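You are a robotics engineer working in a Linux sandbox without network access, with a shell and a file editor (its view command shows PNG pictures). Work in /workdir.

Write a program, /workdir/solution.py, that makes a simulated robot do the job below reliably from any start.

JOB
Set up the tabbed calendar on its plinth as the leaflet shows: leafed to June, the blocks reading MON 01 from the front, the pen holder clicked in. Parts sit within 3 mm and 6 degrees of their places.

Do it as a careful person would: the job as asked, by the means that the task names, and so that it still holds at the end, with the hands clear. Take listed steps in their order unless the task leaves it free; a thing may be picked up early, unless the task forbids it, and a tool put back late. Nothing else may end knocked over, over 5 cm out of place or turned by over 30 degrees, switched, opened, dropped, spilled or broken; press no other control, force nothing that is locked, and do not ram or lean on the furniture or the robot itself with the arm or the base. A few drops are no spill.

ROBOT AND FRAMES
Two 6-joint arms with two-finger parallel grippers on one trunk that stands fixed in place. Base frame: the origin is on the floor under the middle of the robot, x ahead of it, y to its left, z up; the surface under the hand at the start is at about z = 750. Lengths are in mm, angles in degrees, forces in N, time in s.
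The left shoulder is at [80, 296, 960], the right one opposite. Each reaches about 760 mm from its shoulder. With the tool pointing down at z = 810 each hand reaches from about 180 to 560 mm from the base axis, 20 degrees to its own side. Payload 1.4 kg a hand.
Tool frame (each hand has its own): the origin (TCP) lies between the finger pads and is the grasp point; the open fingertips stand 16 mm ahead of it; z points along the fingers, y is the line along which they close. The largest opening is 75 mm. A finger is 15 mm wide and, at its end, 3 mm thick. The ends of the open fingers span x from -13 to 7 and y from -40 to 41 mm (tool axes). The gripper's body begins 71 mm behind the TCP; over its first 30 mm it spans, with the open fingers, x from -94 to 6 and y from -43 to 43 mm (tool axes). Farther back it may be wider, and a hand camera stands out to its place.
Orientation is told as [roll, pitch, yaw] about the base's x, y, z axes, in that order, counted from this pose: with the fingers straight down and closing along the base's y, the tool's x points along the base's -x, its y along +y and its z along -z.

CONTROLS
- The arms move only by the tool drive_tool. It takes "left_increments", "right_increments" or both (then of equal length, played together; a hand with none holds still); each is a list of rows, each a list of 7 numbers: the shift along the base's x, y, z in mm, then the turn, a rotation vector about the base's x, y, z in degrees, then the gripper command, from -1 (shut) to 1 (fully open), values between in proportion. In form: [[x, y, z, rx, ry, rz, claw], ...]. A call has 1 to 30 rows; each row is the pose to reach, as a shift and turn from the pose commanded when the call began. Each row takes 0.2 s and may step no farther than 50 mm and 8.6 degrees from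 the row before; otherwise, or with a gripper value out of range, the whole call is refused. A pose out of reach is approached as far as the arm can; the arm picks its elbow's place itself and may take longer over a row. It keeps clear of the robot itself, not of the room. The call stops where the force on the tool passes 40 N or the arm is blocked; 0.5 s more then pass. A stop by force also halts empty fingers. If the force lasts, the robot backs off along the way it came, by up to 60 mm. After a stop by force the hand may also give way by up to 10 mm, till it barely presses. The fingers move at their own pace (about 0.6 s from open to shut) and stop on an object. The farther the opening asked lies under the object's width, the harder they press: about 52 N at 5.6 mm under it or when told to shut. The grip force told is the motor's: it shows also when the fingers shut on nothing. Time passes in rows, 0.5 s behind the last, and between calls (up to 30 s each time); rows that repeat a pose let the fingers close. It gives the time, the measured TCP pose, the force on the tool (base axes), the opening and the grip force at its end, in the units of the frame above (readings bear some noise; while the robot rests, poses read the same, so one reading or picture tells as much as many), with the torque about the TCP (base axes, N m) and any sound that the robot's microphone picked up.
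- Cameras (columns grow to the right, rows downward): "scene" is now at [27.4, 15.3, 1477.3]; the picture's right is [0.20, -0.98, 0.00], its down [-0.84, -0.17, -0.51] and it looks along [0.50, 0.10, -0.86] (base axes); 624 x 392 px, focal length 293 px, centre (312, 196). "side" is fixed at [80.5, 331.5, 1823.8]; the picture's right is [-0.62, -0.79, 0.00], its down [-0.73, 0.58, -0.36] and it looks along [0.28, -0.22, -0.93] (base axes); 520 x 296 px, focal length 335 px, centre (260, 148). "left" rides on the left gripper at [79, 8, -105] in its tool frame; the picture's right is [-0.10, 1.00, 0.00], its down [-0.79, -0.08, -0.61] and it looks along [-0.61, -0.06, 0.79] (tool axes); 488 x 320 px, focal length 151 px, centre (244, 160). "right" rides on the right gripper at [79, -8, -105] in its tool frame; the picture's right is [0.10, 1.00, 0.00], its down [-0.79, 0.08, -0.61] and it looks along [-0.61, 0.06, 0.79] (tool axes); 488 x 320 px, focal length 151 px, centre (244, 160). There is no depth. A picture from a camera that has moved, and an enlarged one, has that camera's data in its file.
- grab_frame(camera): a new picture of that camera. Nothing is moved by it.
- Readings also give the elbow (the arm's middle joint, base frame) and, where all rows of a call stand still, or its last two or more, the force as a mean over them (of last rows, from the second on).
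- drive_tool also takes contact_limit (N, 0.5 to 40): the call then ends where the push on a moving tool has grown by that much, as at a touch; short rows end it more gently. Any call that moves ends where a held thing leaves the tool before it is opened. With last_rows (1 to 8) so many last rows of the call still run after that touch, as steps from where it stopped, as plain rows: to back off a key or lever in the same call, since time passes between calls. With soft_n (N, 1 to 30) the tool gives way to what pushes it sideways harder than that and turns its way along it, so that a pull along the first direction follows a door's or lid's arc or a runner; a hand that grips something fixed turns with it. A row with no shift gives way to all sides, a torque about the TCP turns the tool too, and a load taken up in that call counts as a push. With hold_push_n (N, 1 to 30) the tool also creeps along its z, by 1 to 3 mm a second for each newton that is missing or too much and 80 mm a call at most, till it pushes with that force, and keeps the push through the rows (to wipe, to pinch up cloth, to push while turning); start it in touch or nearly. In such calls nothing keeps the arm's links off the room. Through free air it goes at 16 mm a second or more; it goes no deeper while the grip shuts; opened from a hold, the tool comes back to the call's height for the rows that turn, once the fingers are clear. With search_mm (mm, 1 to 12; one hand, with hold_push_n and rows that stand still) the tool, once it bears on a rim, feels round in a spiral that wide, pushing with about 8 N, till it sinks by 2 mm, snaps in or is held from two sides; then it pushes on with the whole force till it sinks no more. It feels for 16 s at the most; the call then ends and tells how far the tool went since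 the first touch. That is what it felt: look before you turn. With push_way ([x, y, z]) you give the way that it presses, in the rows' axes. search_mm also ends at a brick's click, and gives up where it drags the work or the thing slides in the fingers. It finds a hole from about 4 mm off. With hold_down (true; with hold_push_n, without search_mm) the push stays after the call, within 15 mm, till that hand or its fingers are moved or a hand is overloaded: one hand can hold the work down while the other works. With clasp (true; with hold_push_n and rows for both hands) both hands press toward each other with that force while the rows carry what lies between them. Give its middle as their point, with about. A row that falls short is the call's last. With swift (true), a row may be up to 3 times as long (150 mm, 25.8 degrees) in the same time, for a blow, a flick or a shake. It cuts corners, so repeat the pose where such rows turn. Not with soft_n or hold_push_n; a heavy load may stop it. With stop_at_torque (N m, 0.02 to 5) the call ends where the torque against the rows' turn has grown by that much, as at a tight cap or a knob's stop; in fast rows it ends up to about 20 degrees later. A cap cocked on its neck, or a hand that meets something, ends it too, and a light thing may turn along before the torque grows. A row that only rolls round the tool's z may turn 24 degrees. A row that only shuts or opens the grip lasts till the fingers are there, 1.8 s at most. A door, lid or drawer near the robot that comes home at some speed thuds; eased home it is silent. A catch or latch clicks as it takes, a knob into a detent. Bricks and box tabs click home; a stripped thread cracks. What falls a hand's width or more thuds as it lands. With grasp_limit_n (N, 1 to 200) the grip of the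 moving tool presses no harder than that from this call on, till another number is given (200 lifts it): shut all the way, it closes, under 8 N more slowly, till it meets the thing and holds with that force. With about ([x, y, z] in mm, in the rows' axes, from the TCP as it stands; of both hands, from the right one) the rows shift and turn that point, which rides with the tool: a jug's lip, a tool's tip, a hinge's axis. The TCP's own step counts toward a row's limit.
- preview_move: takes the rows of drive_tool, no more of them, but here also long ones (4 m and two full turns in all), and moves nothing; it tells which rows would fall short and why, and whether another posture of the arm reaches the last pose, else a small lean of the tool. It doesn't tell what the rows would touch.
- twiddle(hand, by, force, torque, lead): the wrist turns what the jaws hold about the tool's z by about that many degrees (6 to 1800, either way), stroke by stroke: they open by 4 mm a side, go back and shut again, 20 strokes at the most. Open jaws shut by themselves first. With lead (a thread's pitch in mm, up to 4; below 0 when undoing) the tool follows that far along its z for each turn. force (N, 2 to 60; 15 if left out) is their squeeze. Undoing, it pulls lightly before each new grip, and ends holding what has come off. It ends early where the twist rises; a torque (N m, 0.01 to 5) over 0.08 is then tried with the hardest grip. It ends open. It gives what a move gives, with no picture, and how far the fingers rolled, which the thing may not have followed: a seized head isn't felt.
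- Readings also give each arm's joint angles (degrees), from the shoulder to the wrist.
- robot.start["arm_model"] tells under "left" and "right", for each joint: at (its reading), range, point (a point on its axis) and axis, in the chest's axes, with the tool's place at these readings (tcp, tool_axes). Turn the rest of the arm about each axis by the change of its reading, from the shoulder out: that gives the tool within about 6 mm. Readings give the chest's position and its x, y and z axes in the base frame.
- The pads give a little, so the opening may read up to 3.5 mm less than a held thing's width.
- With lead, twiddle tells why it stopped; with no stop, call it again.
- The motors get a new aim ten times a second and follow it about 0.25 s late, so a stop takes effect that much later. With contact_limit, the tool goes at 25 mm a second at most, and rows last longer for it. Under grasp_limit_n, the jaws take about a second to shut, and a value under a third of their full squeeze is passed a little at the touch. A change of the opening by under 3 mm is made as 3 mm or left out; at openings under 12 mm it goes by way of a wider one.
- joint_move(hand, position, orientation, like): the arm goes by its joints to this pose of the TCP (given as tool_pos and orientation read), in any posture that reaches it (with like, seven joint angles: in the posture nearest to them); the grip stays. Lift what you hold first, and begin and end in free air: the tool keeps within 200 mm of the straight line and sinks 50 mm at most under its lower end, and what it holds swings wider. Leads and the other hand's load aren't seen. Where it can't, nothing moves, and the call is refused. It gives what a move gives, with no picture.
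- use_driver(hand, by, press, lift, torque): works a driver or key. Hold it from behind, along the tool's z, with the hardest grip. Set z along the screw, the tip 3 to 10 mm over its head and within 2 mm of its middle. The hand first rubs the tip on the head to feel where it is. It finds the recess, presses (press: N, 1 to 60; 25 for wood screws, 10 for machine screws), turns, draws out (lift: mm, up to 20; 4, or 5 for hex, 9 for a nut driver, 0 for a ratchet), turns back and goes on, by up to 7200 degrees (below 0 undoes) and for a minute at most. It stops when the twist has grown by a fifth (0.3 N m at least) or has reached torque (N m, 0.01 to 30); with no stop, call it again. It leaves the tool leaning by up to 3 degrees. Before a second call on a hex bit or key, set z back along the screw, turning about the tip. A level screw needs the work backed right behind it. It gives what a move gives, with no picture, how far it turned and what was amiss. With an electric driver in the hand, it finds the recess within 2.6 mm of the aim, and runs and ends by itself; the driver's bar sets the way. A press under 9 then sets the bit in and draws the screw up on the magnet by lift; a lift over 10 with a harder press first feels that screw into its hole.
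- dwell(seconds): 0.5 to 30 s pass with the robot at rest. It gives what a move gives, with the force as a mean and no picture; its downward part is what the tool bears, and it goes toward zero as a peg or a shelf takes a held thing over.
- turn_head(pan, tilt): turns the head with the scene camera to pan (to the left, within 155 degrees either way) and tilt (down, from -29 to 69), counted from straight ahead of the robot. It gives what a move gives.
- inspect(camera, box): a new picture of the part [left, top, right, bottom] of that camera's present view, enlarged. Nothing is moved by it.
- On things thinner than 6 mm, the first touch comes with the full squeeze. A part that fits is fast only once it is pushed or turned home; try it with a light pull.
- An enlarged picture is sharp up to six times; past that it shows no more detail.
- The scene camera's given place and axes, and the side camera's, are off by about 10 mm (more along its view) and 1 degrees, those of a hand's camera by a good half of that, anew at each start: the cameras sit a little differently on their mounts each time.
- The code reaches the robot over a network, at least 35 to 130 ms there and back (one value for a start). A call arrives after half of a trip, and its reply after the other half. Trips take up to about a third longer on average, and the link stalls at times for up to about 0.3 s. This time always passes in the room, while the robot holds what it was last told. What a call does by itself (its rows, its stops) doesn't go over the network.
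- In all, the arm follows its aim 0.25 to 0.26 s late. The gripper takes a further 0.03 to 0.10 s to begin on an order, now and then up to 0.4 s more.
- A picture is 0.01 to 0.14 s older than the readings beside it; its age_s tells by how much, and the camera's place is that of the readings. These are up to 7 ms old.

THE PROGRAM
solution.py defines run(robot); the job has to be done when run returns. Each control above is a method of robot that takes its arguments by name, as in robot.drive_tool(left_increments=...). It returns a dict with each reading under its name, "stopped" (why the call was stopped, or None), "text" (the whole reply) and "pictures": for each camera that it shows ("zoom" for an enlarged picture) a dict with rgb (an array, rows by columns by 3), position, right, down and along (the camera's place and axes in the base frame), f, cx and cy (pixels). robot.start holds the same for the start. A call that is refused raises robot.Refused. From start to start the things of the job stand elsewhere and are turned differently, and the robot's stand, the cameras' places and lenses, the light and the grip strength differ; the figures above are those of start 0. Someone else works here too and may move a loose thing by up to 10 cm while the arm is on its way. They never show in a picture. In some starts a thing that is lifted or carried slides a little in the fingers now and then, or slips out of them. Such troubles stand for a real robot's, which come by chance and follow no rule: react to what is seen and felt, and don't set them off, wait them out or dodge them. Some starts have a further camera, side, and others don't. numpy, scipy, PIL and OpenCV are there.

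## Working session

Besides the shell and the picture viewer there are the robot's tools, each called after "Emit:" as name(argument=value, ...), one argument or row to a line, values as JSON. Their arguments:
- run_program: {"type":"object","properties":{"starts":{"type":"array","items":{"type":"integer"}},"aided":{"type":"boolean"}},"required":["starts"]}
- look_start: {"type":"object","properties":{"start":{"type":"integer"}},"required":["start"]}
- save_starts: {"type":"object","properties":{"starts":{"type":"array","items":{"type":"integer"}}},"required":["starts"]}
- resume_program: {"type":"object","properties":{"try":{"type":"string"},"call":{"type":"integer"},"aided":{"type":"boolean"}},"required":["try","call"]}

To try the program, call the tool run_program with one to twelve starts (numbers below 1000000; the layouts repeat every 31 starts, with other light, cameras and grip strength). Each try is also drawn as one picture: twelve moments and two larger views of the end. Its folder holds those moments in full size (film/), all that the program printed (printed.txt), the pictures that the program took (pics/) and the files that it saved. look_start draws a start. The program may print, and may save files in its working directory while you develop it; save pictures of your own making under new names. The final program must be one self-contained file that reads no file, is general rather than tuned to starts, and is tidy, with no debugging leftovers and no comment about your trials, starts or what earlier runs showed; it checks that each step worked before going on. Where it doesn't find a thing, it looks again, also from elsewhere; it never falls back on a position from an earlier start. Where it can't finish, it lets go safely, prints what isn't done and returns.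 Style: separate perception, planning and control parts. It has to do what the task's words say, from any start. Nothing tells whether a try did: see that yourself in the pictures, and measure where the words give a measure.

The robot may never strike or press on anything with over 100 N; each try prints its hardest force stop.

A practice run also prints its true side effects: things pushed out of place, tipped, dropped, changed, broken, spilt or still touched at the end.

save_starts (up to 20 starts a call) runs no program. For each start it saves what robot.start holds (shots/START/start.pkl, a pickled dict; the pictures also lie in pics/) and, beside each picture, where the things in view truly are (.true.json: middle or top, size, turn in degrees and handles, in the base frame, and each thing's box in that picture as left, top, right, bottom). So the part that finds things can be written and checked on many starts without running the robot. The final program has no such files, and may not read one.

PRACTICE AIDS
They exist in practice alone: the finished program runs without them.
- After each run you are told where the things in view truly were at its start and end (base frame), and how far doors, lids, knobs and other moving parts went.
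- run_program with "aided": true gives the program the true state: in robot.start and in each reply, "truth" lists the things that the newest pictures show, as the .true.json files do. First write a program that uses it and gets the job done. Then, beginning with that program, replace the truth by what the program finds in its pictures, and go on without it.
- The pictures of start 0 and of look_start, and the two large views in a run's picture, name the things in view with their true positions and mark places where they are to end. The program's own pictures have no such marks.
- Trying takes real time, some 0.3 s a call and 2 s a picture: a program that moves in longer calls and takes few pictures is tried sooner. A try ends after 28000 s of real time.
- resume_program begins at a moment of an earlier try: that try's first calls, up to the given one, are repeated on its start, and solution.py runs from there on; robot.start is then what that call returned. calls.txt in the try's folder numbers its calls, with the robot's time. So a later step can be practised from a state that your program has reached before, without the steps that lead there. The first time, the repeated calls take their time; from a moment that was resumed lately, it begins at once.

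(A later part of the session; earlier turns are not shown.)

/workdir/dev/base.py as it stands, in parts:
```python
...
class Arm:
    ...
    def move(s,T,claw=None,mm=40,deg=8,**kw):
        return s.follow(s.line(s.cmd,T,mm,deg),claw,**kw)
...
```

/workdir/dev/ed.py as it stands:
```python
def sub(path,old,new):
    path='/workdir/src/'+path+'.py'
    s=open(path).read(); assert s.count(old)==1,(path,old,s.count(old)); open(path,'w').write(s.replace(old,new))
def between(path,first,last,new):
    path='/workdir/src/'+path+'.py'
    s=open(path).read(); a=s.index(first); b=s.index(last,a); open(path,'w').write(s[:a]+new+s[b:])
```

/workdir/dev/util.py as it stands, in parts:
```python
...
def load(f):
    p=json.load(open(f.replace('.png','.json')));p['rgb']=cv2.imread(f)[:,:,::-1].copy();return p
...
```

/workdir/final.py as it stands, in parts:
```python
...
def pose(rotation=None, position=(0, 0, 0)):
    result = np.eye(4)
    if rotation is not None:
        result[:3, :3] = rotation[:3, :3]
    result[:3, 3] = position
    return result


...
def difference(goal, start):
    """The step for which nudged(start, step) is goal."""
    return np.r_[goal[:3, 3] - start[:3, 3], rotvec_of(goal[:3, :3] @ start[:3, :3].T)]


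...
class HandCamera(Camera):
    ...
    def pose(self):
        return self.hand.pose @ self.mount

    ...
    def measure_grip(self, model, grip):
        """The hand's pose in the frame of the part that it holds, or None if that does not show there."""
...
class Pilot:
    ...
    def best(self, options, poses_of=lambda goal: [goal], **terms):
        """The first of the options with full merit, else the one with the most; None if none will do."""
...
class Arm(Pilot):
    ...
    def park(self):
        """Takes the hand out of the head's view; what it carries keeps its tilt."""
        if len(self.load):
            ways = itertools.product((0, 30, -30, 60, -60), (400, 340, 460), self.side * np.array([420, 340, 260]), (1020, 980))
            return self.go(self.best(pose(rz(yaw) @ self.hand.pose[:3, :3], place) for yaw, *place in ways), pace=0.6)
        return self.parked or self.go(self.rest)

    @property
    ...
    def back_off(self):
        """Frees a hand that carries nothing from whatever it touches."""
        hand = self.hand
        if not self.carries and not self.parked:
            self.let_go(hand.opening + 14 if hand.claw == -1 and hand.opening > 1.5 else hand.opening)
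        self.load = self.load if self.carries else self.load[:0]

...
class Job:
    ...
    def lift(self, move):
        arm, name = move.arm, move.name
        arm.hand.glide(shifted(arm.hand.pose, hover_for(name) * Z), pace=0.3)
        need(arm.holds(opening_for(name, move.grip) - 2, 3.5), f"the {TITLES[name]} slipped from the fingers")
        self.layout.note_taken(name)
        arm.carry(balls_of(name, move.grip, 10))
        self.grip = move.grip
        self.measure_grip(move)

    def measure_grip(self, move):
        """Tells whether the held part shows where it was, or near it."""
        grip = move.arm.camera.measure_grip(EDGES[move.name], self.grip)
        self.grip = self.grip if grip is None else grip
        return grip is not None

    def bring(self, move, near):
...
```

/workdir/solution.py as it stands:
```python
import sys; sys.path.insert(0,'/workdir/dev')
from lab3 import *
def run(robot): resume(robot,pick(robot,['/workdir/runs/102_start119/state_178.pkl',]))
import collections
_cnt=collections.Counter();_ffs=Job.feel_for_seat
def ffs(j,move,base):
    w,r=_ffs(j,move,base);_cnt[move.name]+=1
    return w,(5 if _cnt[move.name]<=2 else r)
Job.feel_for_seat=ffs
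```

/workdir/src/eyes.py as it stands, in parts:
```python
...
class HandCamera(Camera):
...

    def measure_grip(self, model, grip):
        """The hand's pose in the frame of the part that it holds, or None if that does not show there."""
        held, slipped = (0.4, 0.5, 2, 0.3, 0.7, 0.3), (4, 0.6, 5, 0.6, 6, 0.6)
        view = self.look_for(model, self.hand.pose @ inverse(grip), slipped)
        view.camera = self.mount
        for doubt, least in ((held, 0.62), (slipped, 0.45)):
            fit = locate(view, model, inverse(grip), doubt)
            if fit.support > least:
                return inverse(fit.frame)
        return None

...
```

View /tmp/m.png

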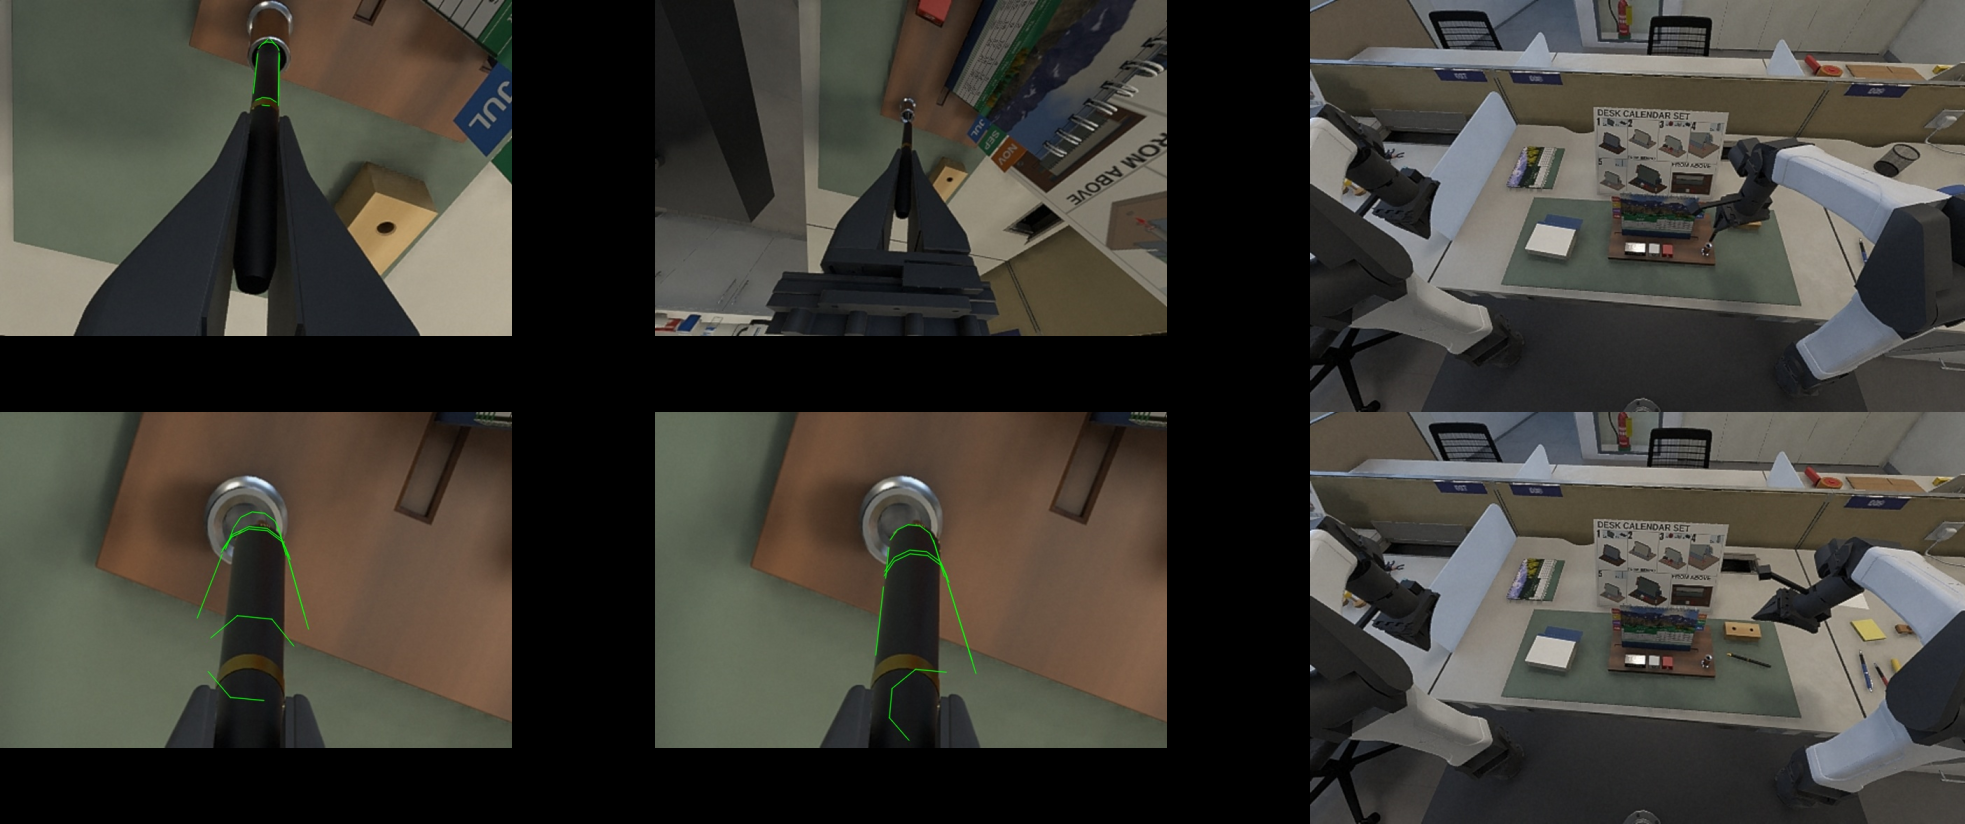

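```bash
cd /workdir; cat src/eyes.py; grep -n "pen" src/parts.py | head -30; grep -h -A3 "hover pen" runs/10[0-9]_*/log.txt runs/09*/log.txt runs/08*/log.txt| grep -c measure_grip; for f in runs/1*/log.txt runs/09*/log.txt runs/08*/log.txt; do grep -A2 "hover pen" $f | grep measure_grip | tr '\n' ' ' | sed "s/measure_grip//g; s/  */ /g"; grep -q "missed its holder" $f && echo -n " MISSED $f"; grep -q "hover pen" $f && echo; done | cut -c1-220
```

```text
from arms import *
# ======================================================================
# Perception: the cameras
# ======================================================================


def given_camera(picture):
    axes = np.column_stack([picture["right"], picture["down"], picture["along"]])
    return pose(nearest_rotation(axes), picture["position"])


class Camera:
    """A camera whose pose is kept more exactly than its pictures tell."""

    def __init__(self, link, name):
        self.link, self.name = link, name
        self.lens = link.robot.start["pictures"][name]
        self.pose = given_camera(self.lens)

    def turn(self, pan, tilt):
        """Turns the head. Gives the new view."""
        self.link.call("turn_head", pan=pan, tilt=tilt)
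        self.lens = self.link.picture(self.name)
        self.pose = given_camera(self.lens)
        return View(self.lens, self.pose)

    def scale_at(self, point):
        return View(self.lens, self.pose).scale_at(point)

    def doubt_at(self, point):
        """How far off a thing at this point may seem: three shifts and three turns."""
        return np.array([1, 1, 0.3, 0.1, 0.1, 0.4])

    def look(self, points=None, margin=6):
        """A new view; with points, one enlarged on them."""
        camera, box = self.pose, None
        if points is not None:
            whole = View(self.lens, camera)
            pixels = whole.project(points)
            low, high = (np.clip(corner, 0, whole.size) for corner in (pixels.min(0) - margin, pixels.max(0) + margin))
            half = np.maximum(high - low, whole.size / 6) / 2
            middle = np.clip((low + high) / 2, half, whole.size - half)
            box = np.r_[middle - half, middle + half] if (2 * half < 0.9 * whole.size).all() else None
        return View(self.link.picture(self.name, box), camera)

    def look_for(self, model, guess, doubt, hidden=()):
        """A view of where a part may be. hidden lists the bodies that block the view, by their corners."""
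        corners = transform(guess, model.ends[:, 0])
        view = self.look(corners, 4 + 2 * max(doubt[:3]) * self.scale_at(corners.mean(0)))
        for points in hidden:
            view.hide(points)
        return view

    def sight(self, model, guess, doubt, least, hidden=(), fewest=16):
        """The pose of a part near the guessed one, or None if too small a share or too few of its pieces show."""
        fit = locate(self.look_for(model, guess, doubt, hidden), model, guess, doubt, least + 0.1)
        return fit.frame if fit.support >= least and fit.count >= fewest else None


class HandCamera(Camera):
    """The camera on a hand. Its place on the hand is measured on the outline of the fingers."""

    def __init__(self, hand):
        self.link, self.name, self.hand = hand.link, hand.name, hand
        self.lens = self.link.robot.start["pictures"][self.name]
        self.mount = inverse(hand.motor_pose()) @ given_camera(self.lens)

    @property
    def pose(self):
        return self.hand.pose @ self.mount

    def doubt_at(self, point):
        return self.hand.doubt_at(point)

    def aimed(self, rotation, target, distance, above=24.0):
        """The pose of a hand turned like this that shows a target so many degrees above its fingers."""
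        sight = rotation @ self.mount[:3, :3] @ rx(above) @ Z
        return pose(rotation, target - distance * sight - rotation @ place_of(self.mount))

    def measure_mount(self):
        """Tells whether the fingers stood out well enough."""
        eye = offset(*place_of(self.mount))
        model = Edges().add(finger_edges(self.hand.opening), inverse(eye))
        view = Camera.look(self, transform(self.hand.pose @ eye, model.ends[:, 0]), margin=18)
        view.camera = self.mount
        fit = locate(view, model, eye, (5, 4, 5, 0.4, 0.4, 0.4), enough=0.85)
        if fit.support > 0.75:
            self.mount = eye @ inverse(fit.frame) @ self.mount
        return fit.support > 0.75

    def measure_grip(self, model, grip):
        """The hand's pose in the frame of the part that it holds, or None if that does not show there."""
        held, slipped = (0.4, 0.5, 2, 0.3, 0.7, 0.3), (4, 0.6, 5, 0.6, 6, 0.6)
        view = self.look_for(model, self.hand.pose @ inverse(grip), slipped)
        view.camera = self.mount
        for doubt, least in ((held, 0.62), (slipped, 0.45)):
            fit = locate(view, model, inverse(grip), doubt)
            if fit.support > least:
                return inverse(fit.frame)
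        return None

    def look(self, points=None, margin=6):
        view = super().look(points, margin)
        tool = self.hand.pose
        for side in (1, -1):
            view.hide(transform(tool, finger_points(FINGER_HULL, side, self.hand.opening)), 2)
        view.hide(transform(tool, box_corners([-60, -50, -90], [14, 50, -56])), 2)
        return view
38:# Holder, pen and rack frames: origin in the middle of the underside, z up.
43:          "pen": [([-5, -5, 0], [5, 5, 134])],
48:ROD_SIZES = {"holder": np.array([18.0, 18, 56]), "pen": np.array([10.0, 10, 134])}
53:         "holder": offset(*HOLE - PEG_LENGTH * Z), "pen": offset(*HOLE + 6 * Z)}
58:           ("pen", "rack"): (offset(30, 0, 5), 36, (1, 1, 0.7, 2, 2, 0.1)),
59:           ("pen", "plinth"): (SEATS["pen"], 50, (0.8, 0.8, 0.5, 3, 3, 0.1))}
64:           "pen": [pose(ry(90), [-67, 0, 5]), pose(ry(-90), [67, 0, 5])]}
222:            squares.append(pose(rotation) @ offset(x, 2, 15))
223:            patterns.append(np.float32(face[8:27, 22 + x:41 + x, None] * ink))
284:def pen_edges():
302:def finger_points(points, side, opening):
303:    return (points + [0, opening / 2, 0]) * [1, side, 1]
306:def finger_edges(opening):
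309:        edges.rim(finger_points(FINGER_INNER, side, opening), [3, 0, -4], side * Y, DARKER, trim=0.3)
310:        edges.rim(finger_points(FINGER_OUTER, side, opening), [3, 0, -4], -side * Y, DARKER, trim=0.3)
314:EDGES = {"plinth": plinth_edges(14), "calendar": calendar_edges(0), "holder": holder_edges(), "pen": pen_edges(),
319:LOOSE_EDGES = {"holder": [bare_holder_edges()], "pen": [EDGES["pen"]],
59
 [46] 0.72 28 [-0.1 0.1 0.1 -0.1 -0.1 0. ] wk 0.62 
 [67] 0.68 30 [-0.1 -0. 0.1 0. 0.1 -0. ] wk 0.53 
 [131] 0.57 24 [ 0.3 -0.1 0.4 0. 0.5 -0. ] wk 0.52 [132] 0.57 24 [ 0.2 -0. 2.3 0.1 2.1 -0.1] wk 0.52 
 [172] 0.62 26 [ 0. -0. -0.2 0.1 -0.1 -0. ] wk 0.56 [173] 0.62 25 [-0. -0.1 0.2 0.3 0. -0.1] wk 0.56 
 [171] 0.61 25 [-0.2 0.1 -0. -0.1 0.1 0. ] wk 0.6 [172] 0.64 26 [-1. 0.1 1.3 -0.1 -0.2 0. ] wk 0.6 
 [156] 0.62 24 [-0.1 -0.1 -0.1 0. 0.1 -0. ] wk 0.54 [157] 0.69 27 [-2.3 -0. 0.6 -0. -2. 0. ] wk 0.6 
 [174] 0.57 24 [-0. 0.2 0. 0. -0. -0. ] wk 0.36 [175] 0.65 29 [-1.9 0.4 0. -0.1 -2. 0. ] wk 0.52 
 [142] 0.57 23 [-0. 0.1 0.2 0.1 0. -0. ] wk 0.48 [143] 0.64 27 [ 1.5 0. 1.7 0.4 2.6 -0.1] wk 0.57 
 [163] 0.67 28 [ 0. 0. -0.4 -0. 0.1 0. ] wk 0.62 
 [151] 0.51 15 [-0. -0.1 -0.1 0. -0.2 0. ] wk 0.43 [152] 0.56 19 [-1.4 -0.1 -2.7 -0. -2.5 0. ] wk 0.43 
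 [136] 0.62 28 [-0.1 0.1 0.3 -0.2 0.4 0.1] wk 0.6 
 [140] 0.57 24 [ 0.1 -0.1 0.3 -0. 0.4 0. ] wk 0.53 [141] 0.57 24 [-0.2 -0. 2.5 0. 1.5 0. ] wk 0.53 
 [69] 0.62 31 [-0.2 -0.3 0.4 0. 0.2 -0. ] wk 0.48 [70] 0.66 33 [-1.9 0. 3.5 0. 0.2 -0. ] wk 0.54 
 [98] 0.69 28 [-0.1 0.1 0.1 0.1 0.1 -0. ] wk 0.62 
 [104] 0.56 22 [-0. 0. -0.2 -0. -0.1 0. ] wk 0.45 [105] 0.58 22 [-1. -0. -2.9 0. -2.3 0. ] wk 0.41 
 [116] 0.45 14 [ 0.2 -0. 0.4 0.1 0.2 0. ] wk 0.38 [117] 0.63 29 [ -4. -0.1 9.6 -0.3 -19.7 -0.1] wk 0.55 [152] 0.53 20 [-0. -0.2 0.2 0. 0.1 -0. ] wk 0.3 [153] 0.78 29 [-1.9 -0.1 3.7 0.1 -0.2 -0.1] wk 0.74  MISSED runs/107
 [163] 0.62 24 [-0.1 0.2 0.3 0. 0.1 -0. ] wk 0.5 [164] 0.69 26 [-1.7 0.3 1.8 0. -0.8 0. ] wk 0.58 
 [137] 0.67 28 [-0. 0. -0.3 -0. -0. 0. ] wk 0.61 
 [145] 0.4 19 [-0. -0.1 0.1 0.1 -0.2 0. ] wk 0.32 [146] 0.52 25 [-0.1 -0.4 4.7 0.7 1.9 -0. ] wk 0.48 
 [129] 0.52 27 [-0.2 0. -0.4 -0. -0.3 0. ] wk 0.37 [130] 0.63 29 [-0.6 -0.1 -6.8 -0.1 -3.7 -0. ] wk 0.47 [137] 0.71 32 [-0. 0.1 -0.2 -0.1 -0.1 -0. ] wk 0.46 [144] 0.57 26 [ 0. 0. 0.7 -0. 0.4 0. ] wk 0.52 [145] 0.57 26 [-
 [132] 0.71 31 [-0.2 0.1 -0.3 0. -0.3 -0. ] wk 0.69 
 [139] 0.76 31 [-0.2 0. -0. -0.1 -0.2 0. ] wk 0.7 
 [145] 0.83 36 [-0.2 -0. -0.2 0. -0.4 0. ] wk 0.74 
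 [162] 0.75 33 [-0.1 -0. -0.6 0.1 0.1 -0. ] wk 0.59 
 [39] 0.62 31 [ 0.2 0. 0.9 0. 0.4 -0. ] sp [0.3 0.2 1. ] [40] 0.68 34 [ 0.1 0.2 4.1 0.2 2.8 -0.1] sp [0.3 0.2 1.8] 
 [143] 0.62 29 [-0. 0. 0.3 -0. 0.2 0. ] sp [0.4 0.2 1.1] [144] 0.77 36 [ 0.7 -0.1 2.2 0.2 2.1 -0. ] sp [0.6 0.2 2.1] 
 [135] 0.44 17 [ 0. -0. -0.7 0.1 -0.3 -0. ] sp [0.4 0.2 1.2] [136] 0.59 20 [-1.7 0.1 -4.1 -0.2 -3.3 -0. ] sp [0.9 0.2 2.3] 
 [145] 0.75 27 [-0. 0.1 -0. -0. -0.1 0. ] sp [0.3 0.2 1.1] 
 [160] 0.67 28 [-0.1 -0.1 0.3 0. 0. -0. ] sp [0.3 0.2 1. ] 
 [139] 0.45 18 [-0. 0.1 0.3 -0. 0.1 0. ] sp [0.4 0.1 1.1] [140] 0.51 22 [-1.1 0.5 7.3 -0.2 2.6 0. ] sp [0.3 0.2 0.9] 
 [144] 0.7 33 [-0.1 0. -0.2 0.1 -0. -0. ] sp [0.4 0.1 1. ] 
 [146] 0.5 12 [ 0.2 0.4 1.7 0.1 -0.9 0. ] sp [0.4 0.2 0.9] [147] 0.64 22 [-2. -1.1 2.7 -1.4 -9.8 -0.6] sp [1.6 0.2 3.3] 
 [141] 0.67 28 [ 0.1 0.1 0.5 0.1 0.3 -0. ] sp [0.3 0.2 1.1] 
 [166] 0.43 21 [ 0.1 -0. -0.4 0.1 -0.1 0. ] sp [0.3 0.2 1. ] [167] 0.61 26 [-1.9 -0. -4.6 -0. -3.8 -0. ] sp [0.5 0.2 1.8] 
```

```bash
cd /workdir; grep -l "missed its holder" runs/*/printed.txt; sed -n 284,300p src/parts.py; for f in $(grep -l "missed its holder" runs/*/log.txt); do echo $f; grep -B4 "missed its holder" $f | cut -c1-170; done; for f in runs/0[5-9]*/log.txt runs/1*/log.txt; do n=$(grep -c "hover pen" $f); [ $n -gt 1 ] && echo $f $n; done
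```

```text
runs/063_start46/printed.txt
runs/067_start41/printed.txt
runs/074_start21/printed.txt
runs/092_start106/printed.txt
runs/107_start119/printed.txt
def pen_edges():
    """The dark barrel, with its golden point and band."""
    edges = Edges(10).tube(12, 59, 4.8, DARKER).tube(66, 126, 5, DARKER).ring(134, 3.3, DARKER, facing=Z - X, count=8)
    for height, radius, side in ((10.5, 4.7, -Z), (60, 5.1, Z), (65, 5.1, -Z)):
        edges.ring(height, radius, GOLD_TINT, facing=X, side=side, count=12)
    return edges.add(Edges(5).tube(-3.3, 10.5, 0.7, chroma(GOLD_TINT), taper=-3.9), np.eye(4))


# Tool frame. The outline of the finger on the +y side, with y counted from its pad.
FINGER_INNER = np.array([[-10.3, 0.8, 13.8], [-18.0, 0.8, 5.8], [-24.5, 0.8, -3.2],
                         [-31.6, 0.8, -15.2], [-39.3, 0.8, -27.2], [-43.0, 0.8, -33.2]])
FINGER_OUTER = np.array([[4.4, 2.5, 14.8], [4.4, 4.0, 6.8], [4.3, 5.9, -3.2], [4.6, 7.5, -13.2],
                         [4.9, 11.5, -23.2], [4.8, 15.8, -33.2], [4.7, 20.1, -43.2]])
FINGER_HULL = np.array([[5, 0, 16], [-11, 0, 16], [5, 3, 16], [5, 8, -13], [5, 28, -60],
                        [5, 0, -60], [-25, 0, -3], [-60, 0, -58], [-60, 28, -60]], float)
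FINGERTIP = np.array([-3.0, 0, 16])

runs/063_start46/log.txt
 [169] sight_plinth_past_pen 0.94 29 [-5.2  3.1 -0.5  0.5  0.1  0.4] sp [0.6 0.3 1.3]
 [170] sight_plinth_past_pen 0.83 19 [-0.4  0.7 -0.2  0.1  0.1  0.1] sp [0.6 0.3 0.5]
## hover pen right true-believed [ 0.3 -3.3  6. ] tilt 177 0 toolz [ 0.5  0.5 -0.7] grip [-5.6  0.5  2.2 -0.1 -5.  -0. ] call 516
 [171] measure_grip 0.73 19 [-0.1  0.7 -4.  -0.3 -1.3 -0.3] sp [0.4 0.2 0.5]
## TROUBLE seat_pen the desk pen missed its holder call 521 t 598.3 [36.1, 8.6]
--
 [177] sight_plinth_past_pen 0.77 14 [-2.4  3.  -0.6 -0.2  0.   0.4] sp [1.  0.5 1.1]
 [178] sight_plinth_past_pen 0.83 16 [ 0.2  1.3 -0.   0.1  0.   0.2] sp [0.7 0.3 0.4]
## hover pen right true-believed [-2.2  0.4  3.2] tilt 177 1 toolz [ 0.5  0.5 -0.7] grip [-6.   1.2 -2.5 -0.5 -3.4 -0. ] call 536
 [179] measure_grip 0.8 18 [-0.2  0.7 -5.7 -0.2 -1.6 -0.2] sp [0.4 0.2 0.6]
## TROUBLE seat_pen the desk pen missed its holder call 541 t 613.8 [36.1, 8.6]
--
 [185] sight_plinth_past_pen 1.0 32 [ 0.2 -0.1  0.2  0.1  0.1  0. ] sp [0.3 0.3 0.3]
## hover pen right true-believed [-2.  -3.3 -3.4] tilt 175 0 toolz [ 0.5  0.5 -0.7] grip [-6.6  0.9 -6.8 -0.7 -1.5 -0.1] call 552
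 [186] measure_grip 0.5 7 [ 0.  -0.2  0.8 -0.   0.3 -0. ] sp [0.4 0.3 1.3]
 [187] measure_grip 0.68 17 [ -3.8   0.5 -11.7  -0.2  -5.1  -0.3] sp [3.  0.2 2.4]
## TROUBLE seat_pen the desk pen missed its holder call 559 t 628.5 [36.1, 8.6]
--
 [193] sight_plinth_past_pen 0.75 23 [-0.   1.6 -0.2  0.   0.1  0.2] sp [0.7 0.4 0.4]
## hover pen right true-believed [-2.2  2.7 -4.6] tilt 174 0 toolz [ 0.6  0.6 -0.6] grip [ -7.4   0.9 -11.8  -0.8   3.7  -0.1] call 571
 [194] measure_grip 0.49 7 [-0.   0.  -1.  -0.1 -0.4 -0.1] sp [0.4 0.2 1.1]
 [195] measure_grip 0.75 18 [-7.1  0.5 -7.5 -0.  -5.6  0. ] sp [2.5 0.2 1.6]
## TROUBLE seat_pen the desk pen missed its holder call 578 t 643.4 [36.1, 8.6]
--
 [200] sight_plinth_past_pen 0.81 21 [-4.7  2.7 -0.8 -0.4  0.1  1.4] sp [0.3 0.6 0.9]
 [201] sight_plinth_past_pen 0.87 25 [0.1 1.1 0.1 0.1 0.1 0. ] sp [0.3 0.4 0.4]
## hover pen right true-believed [-2.7  0.8 -2.2] tilt 174 1 toolz [ 0.6  0.6 -0.5] grip [ -6.4   0.6 -10.5  -0.7   9.2  -0.1] call 592
 [202] measure_grip 0.72 14 [-0.1  0.6 -2.8 -0.2  0.6 -0.3] sp [0.4 0.2 0.5]
## TROUBLE seat_pen the desk pen missed its holder call 597 t 659.2 [36.1, 8.6]
runs/067_start41/log.txt
 [223] sight_plinth_past_pen 0.54 87 [-0.9 -0.3 -0.3 -0.1  0.1  0.3] sp [0.3 0.1 0.4]
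## hover pen right true-believed [ 4.6 -5.3  0.3] tilt 2 0 toolz [-0.2  0.7 -0.6] grip [-0.4 -0.3  0.6  0.1  0.  -0. ] call 561
 [224] measure_grip 0.58 25 [-0.1 -0.3  0.2 -0.1  0.1  0.1] sp [0.3 0.2 0.5]
 [225] measure_grip 0.82 36 [ 5.3 -0.1 -6.3 -0.4  7.6  0.6] sp [0.4 0.1 0.9]
## TROUBLE seat_pen the desk pen missed its holder call 568 t 730.3 [0.0, 9.0]
--
 [231] sight_plinth_past_pen 0.55 60 [-0.5 -0.1 -0.1  0.3 -0.2  0.2] sp [0.4 0.1 0.4]
## hover pen right true-believed [ 1.8 -6.9  0.9] tilt 4 0 toolz [-0.2  0.8 -0.5] grip [-4.  -0.  -1.4 -0.1 -7.5  0. ] call 584
 [232] measure_grip 0.51 22 [-0.1  0.2  0.2  0.   0.1 -0. ] sp [0.3 0.2 0.7]
 [233] measure_grip 0.57 26 [-2.4 -0.3  6.3  0.2  2.1 -0.4] sp [1.3 0.2 2.3]
## TROUBLE seat_pen the desk pen missed its holder call 589 t 754.4 [0.0, 9.0]
runs/092_start106/log.txt
 [128] sight_plinth_past_pen 0.57 77 [ 0.  -0.4 -0.1  0.1  0.1 -0.1] wk 0.52
## hover pen right true-believed [ 1.1  2.2 -0.1] tilt 1 0 toolz [ 0.  0. -1.] grip [ 1.  -0.  -0.5  0.1  1.1  0. ] call 393
 [129] measure_grip 0.52 27 [-0.2  0.  -0.4 -0.  -0.3  0. ] wk 0.37
 [130] measure_grip 0.63 29 [-0.6 -0.1 -6.8 -0.1 -3.7 -0. ] wk 0.47
## TROUBLE seat_pen the desk pen missed its holder call 400 t 486.8 [0.0, 9.0]
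--
 [135] sight_plinth_past_pen 0.82 119 [-2.3  1.3  0.8  1.5  0.5  0.1] wk 0.72
 [136] sight_plinth_past_pen 0.71 89 [ 0.  -0.2  0.1 -0.   0.2 -0. ] wk 0.63
## hover pen right true-believed [ 0.6 -0.9 -7.6] tilt 3 1 toolz [ 0.1  0.1 -1. ] grip [ 6.1  0.2 -7.4 -0.   4.7 -0. ] call 417
 [137] measure_grip 0.71 32 [-0.   0.1 -0.2 -0.1 -0.1 -0. ] wk 0.46
## TROUBLE seat_pen the desk pen missed its holder call 424 t 505.6 [0.0, 9.0]
runs/107_start119/log.txt
 [115] sight_plinth_past_pen 0.8 84 [-0.1  0.5 -0.1  0.1  0.  -0. ] wk 0.77
## hover pen right true-believed [ 1.5 -1.  -2.4] tilt 1 0 toolz [ 0.  0. -1.] grip [-1.4 -0.2 -4.5 -0.  -0.7  0. ] call 442
 [116] measure_grip 0.45 14 [ 0.2 -0.   0.4  0.1  0.2  0. ] wk 0.38
 [117] measure_grip 0.63 29 [ -4.   -0.1   9.6  -0.3 -19.7  -0.1] wk 0.55
## TROUBLE seat_pen the desk pen missed its holder call 448 t 786.2 [0.0, 8.8]
runs/063_start46/log.txt 5
runs/067_start41/log.txt 3
runs/092_start106/log.txt 3
runs/107_start119/log.txt 2
```

```bash
cd /workdir; grep -n "park()" src/*.py | grep -v "^\S* *\(self\|arm\|left\)\.park()$"; cat > /tmp/e.py <<'E'
from ed import *
sub('eyes','''    def measure_grip(self, model, grip):
        """The hand's pose in the frame of the part that it holds, or None if that does not show there."""
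''','''    def measure_grip(self, model, grip, proof):
        """The hand's pose in the frame of the part that it holds, or None. proof is the support that a slip needs."""
''')
sub('eyes',"((held, 0.62), (slipped, 0.45))","((held, 0.62), (slipped, proof))")
sub('job','''    def measure_grip(self, move):
        """Tells whether the held part shows where it was, or near it."""
        grip = move.arm.camera.measure_grip(EDGES[move.name], self.grip)
        self.grip = self.grip if grip is None else grip
        return grip is not None
''','''    def measure_grip(self, move, proof=0.45):
        """Tells whether the held part shows near where it last was, or near where it was taken."""
        for guess in (self.grip, move.grip):
            grip = move.arm.camera.measure_grip(EDGES[move.name], guess, proof)
            if grip is not None:
                self.grip = grip
                return True
        return False
''')
sub('job','''        self.measure_grip(move)
        if (np.abs(difference(hand.pose''','''        self.measure_grip(move, proof=0.72)
        if (np.abs(difference(hand.pose''')
sub('cell','''        if len(self.load):
            ways = itertools.product((0, 30, -30, 60, -60), (400, 340, 460), self.side * np.array([420, 340, 260]), (1020, 980))
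            return self.go(self.best(pose(rz(yaw) @ self.hand.pose[:3, :3], place) for yaw, *place in ways), pace=0.6)
        return self.parked or self.go(self.rest)
''','''        if self.carries:
            ways = itertools.product((0, 30, -30, 60, -60), (400, 340, 460), self.side * np.array([420, 340, 260]), (1020, 980))
            self.go(self.best(pose(rz(yaw) @ self.hand.pose[:3, :3], place) for yaw, *place in ways), pace=0.6)
        if len(self.load) and not self.carries:
            self.back_off()
        if not self.carries and not self.parked:
            self.go(self.rest)
''')
E
./py /tmp/e.py; ./rs; cat sd; cat sm
```

```text
#!/bin/bash
for x in $(ls -d /workdir/runs/$1*); do echo "== $(basename $x)"; grep -E '^## (at|move|TROUBLE|DROPPED)|HALT' $x/log.txt | awk '{a[NR]=$0} END{for(i=1;i<=NR;i++){ if (a[i+1]~/DROPPED/||a[i+2]~/DROPPED/||a[i-1]~/DROPPED/) continue; print a[i]}}' | sed -E 's/ +/ /g; s/^## //; s/\[ /[/g; s/ t [0-9.]+ .*//; s/\. / /g; s/\.\]/]/g; s/DROPPED ([a-z]+) .* call/D \1/; s/^(at|move) [a-z]+/ \1/' | uniq -w 45 | cut -c1-150| awk '/^ move/{printf " |%s",$0;next}{printf "\n%s",$0}' | tail -n +2; echo; grep '^## ' $x/log.txt | grep -E 'cale\[' | tail -1 | sed -E 's/.* t [0-9.]+ /END /; s/ +/ /g; s/\[ /[/g'; done
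#!/bin/bash
# sm RUN : short summary of the checks and attempts
for r in "$@"; do d=$(ls -d /workdir/runs/$r*); for x in $d; do echo "== $(basename $x)"; grep -E '^##|HALT' $x/log.txt | awk '/^## (is_ready|get_ready|plinth_is_handy True|calendar_stands False|turn_leaf|seat_.* None|shows_june False)/{next} /is_seated.*False \[ *-?[0-9][0-9][0-9]/{next} {print}' | sed -E 's/ +/ /g; s/^## //; s/\[ /[/g' | awk '{ if ($1 ~ /is_seated/ && !last) {sub(/ t [0-9.]+ .*/,"")} print }' | cut -c1-170; grep '^## ' $x/log.txt | grep -E 'cale\[' | tail -1 | sed -E 's/.* t [0-9.]+ /END /; s/ +/ /g; s/\[ /[/g'; done; done
```

```bash
cd /workdir; cat > /tmp/e.py <<'E'
from ed import *
sub('cell','''        if len(self.load) and not self.carries:
            self.back_off()
        if not self.carries and not self.parked:
            self.go(self.rest)
''','''        if not self.carries and not self.parked:
            self.load = self.load[:0]
            self.go(self.rest)
''')
E
./py /tmp/e.py; cat solution.py; echo
```

```text
import sys; sys.path.insert(0,'/workdir/dev')
from lab3 import *
```

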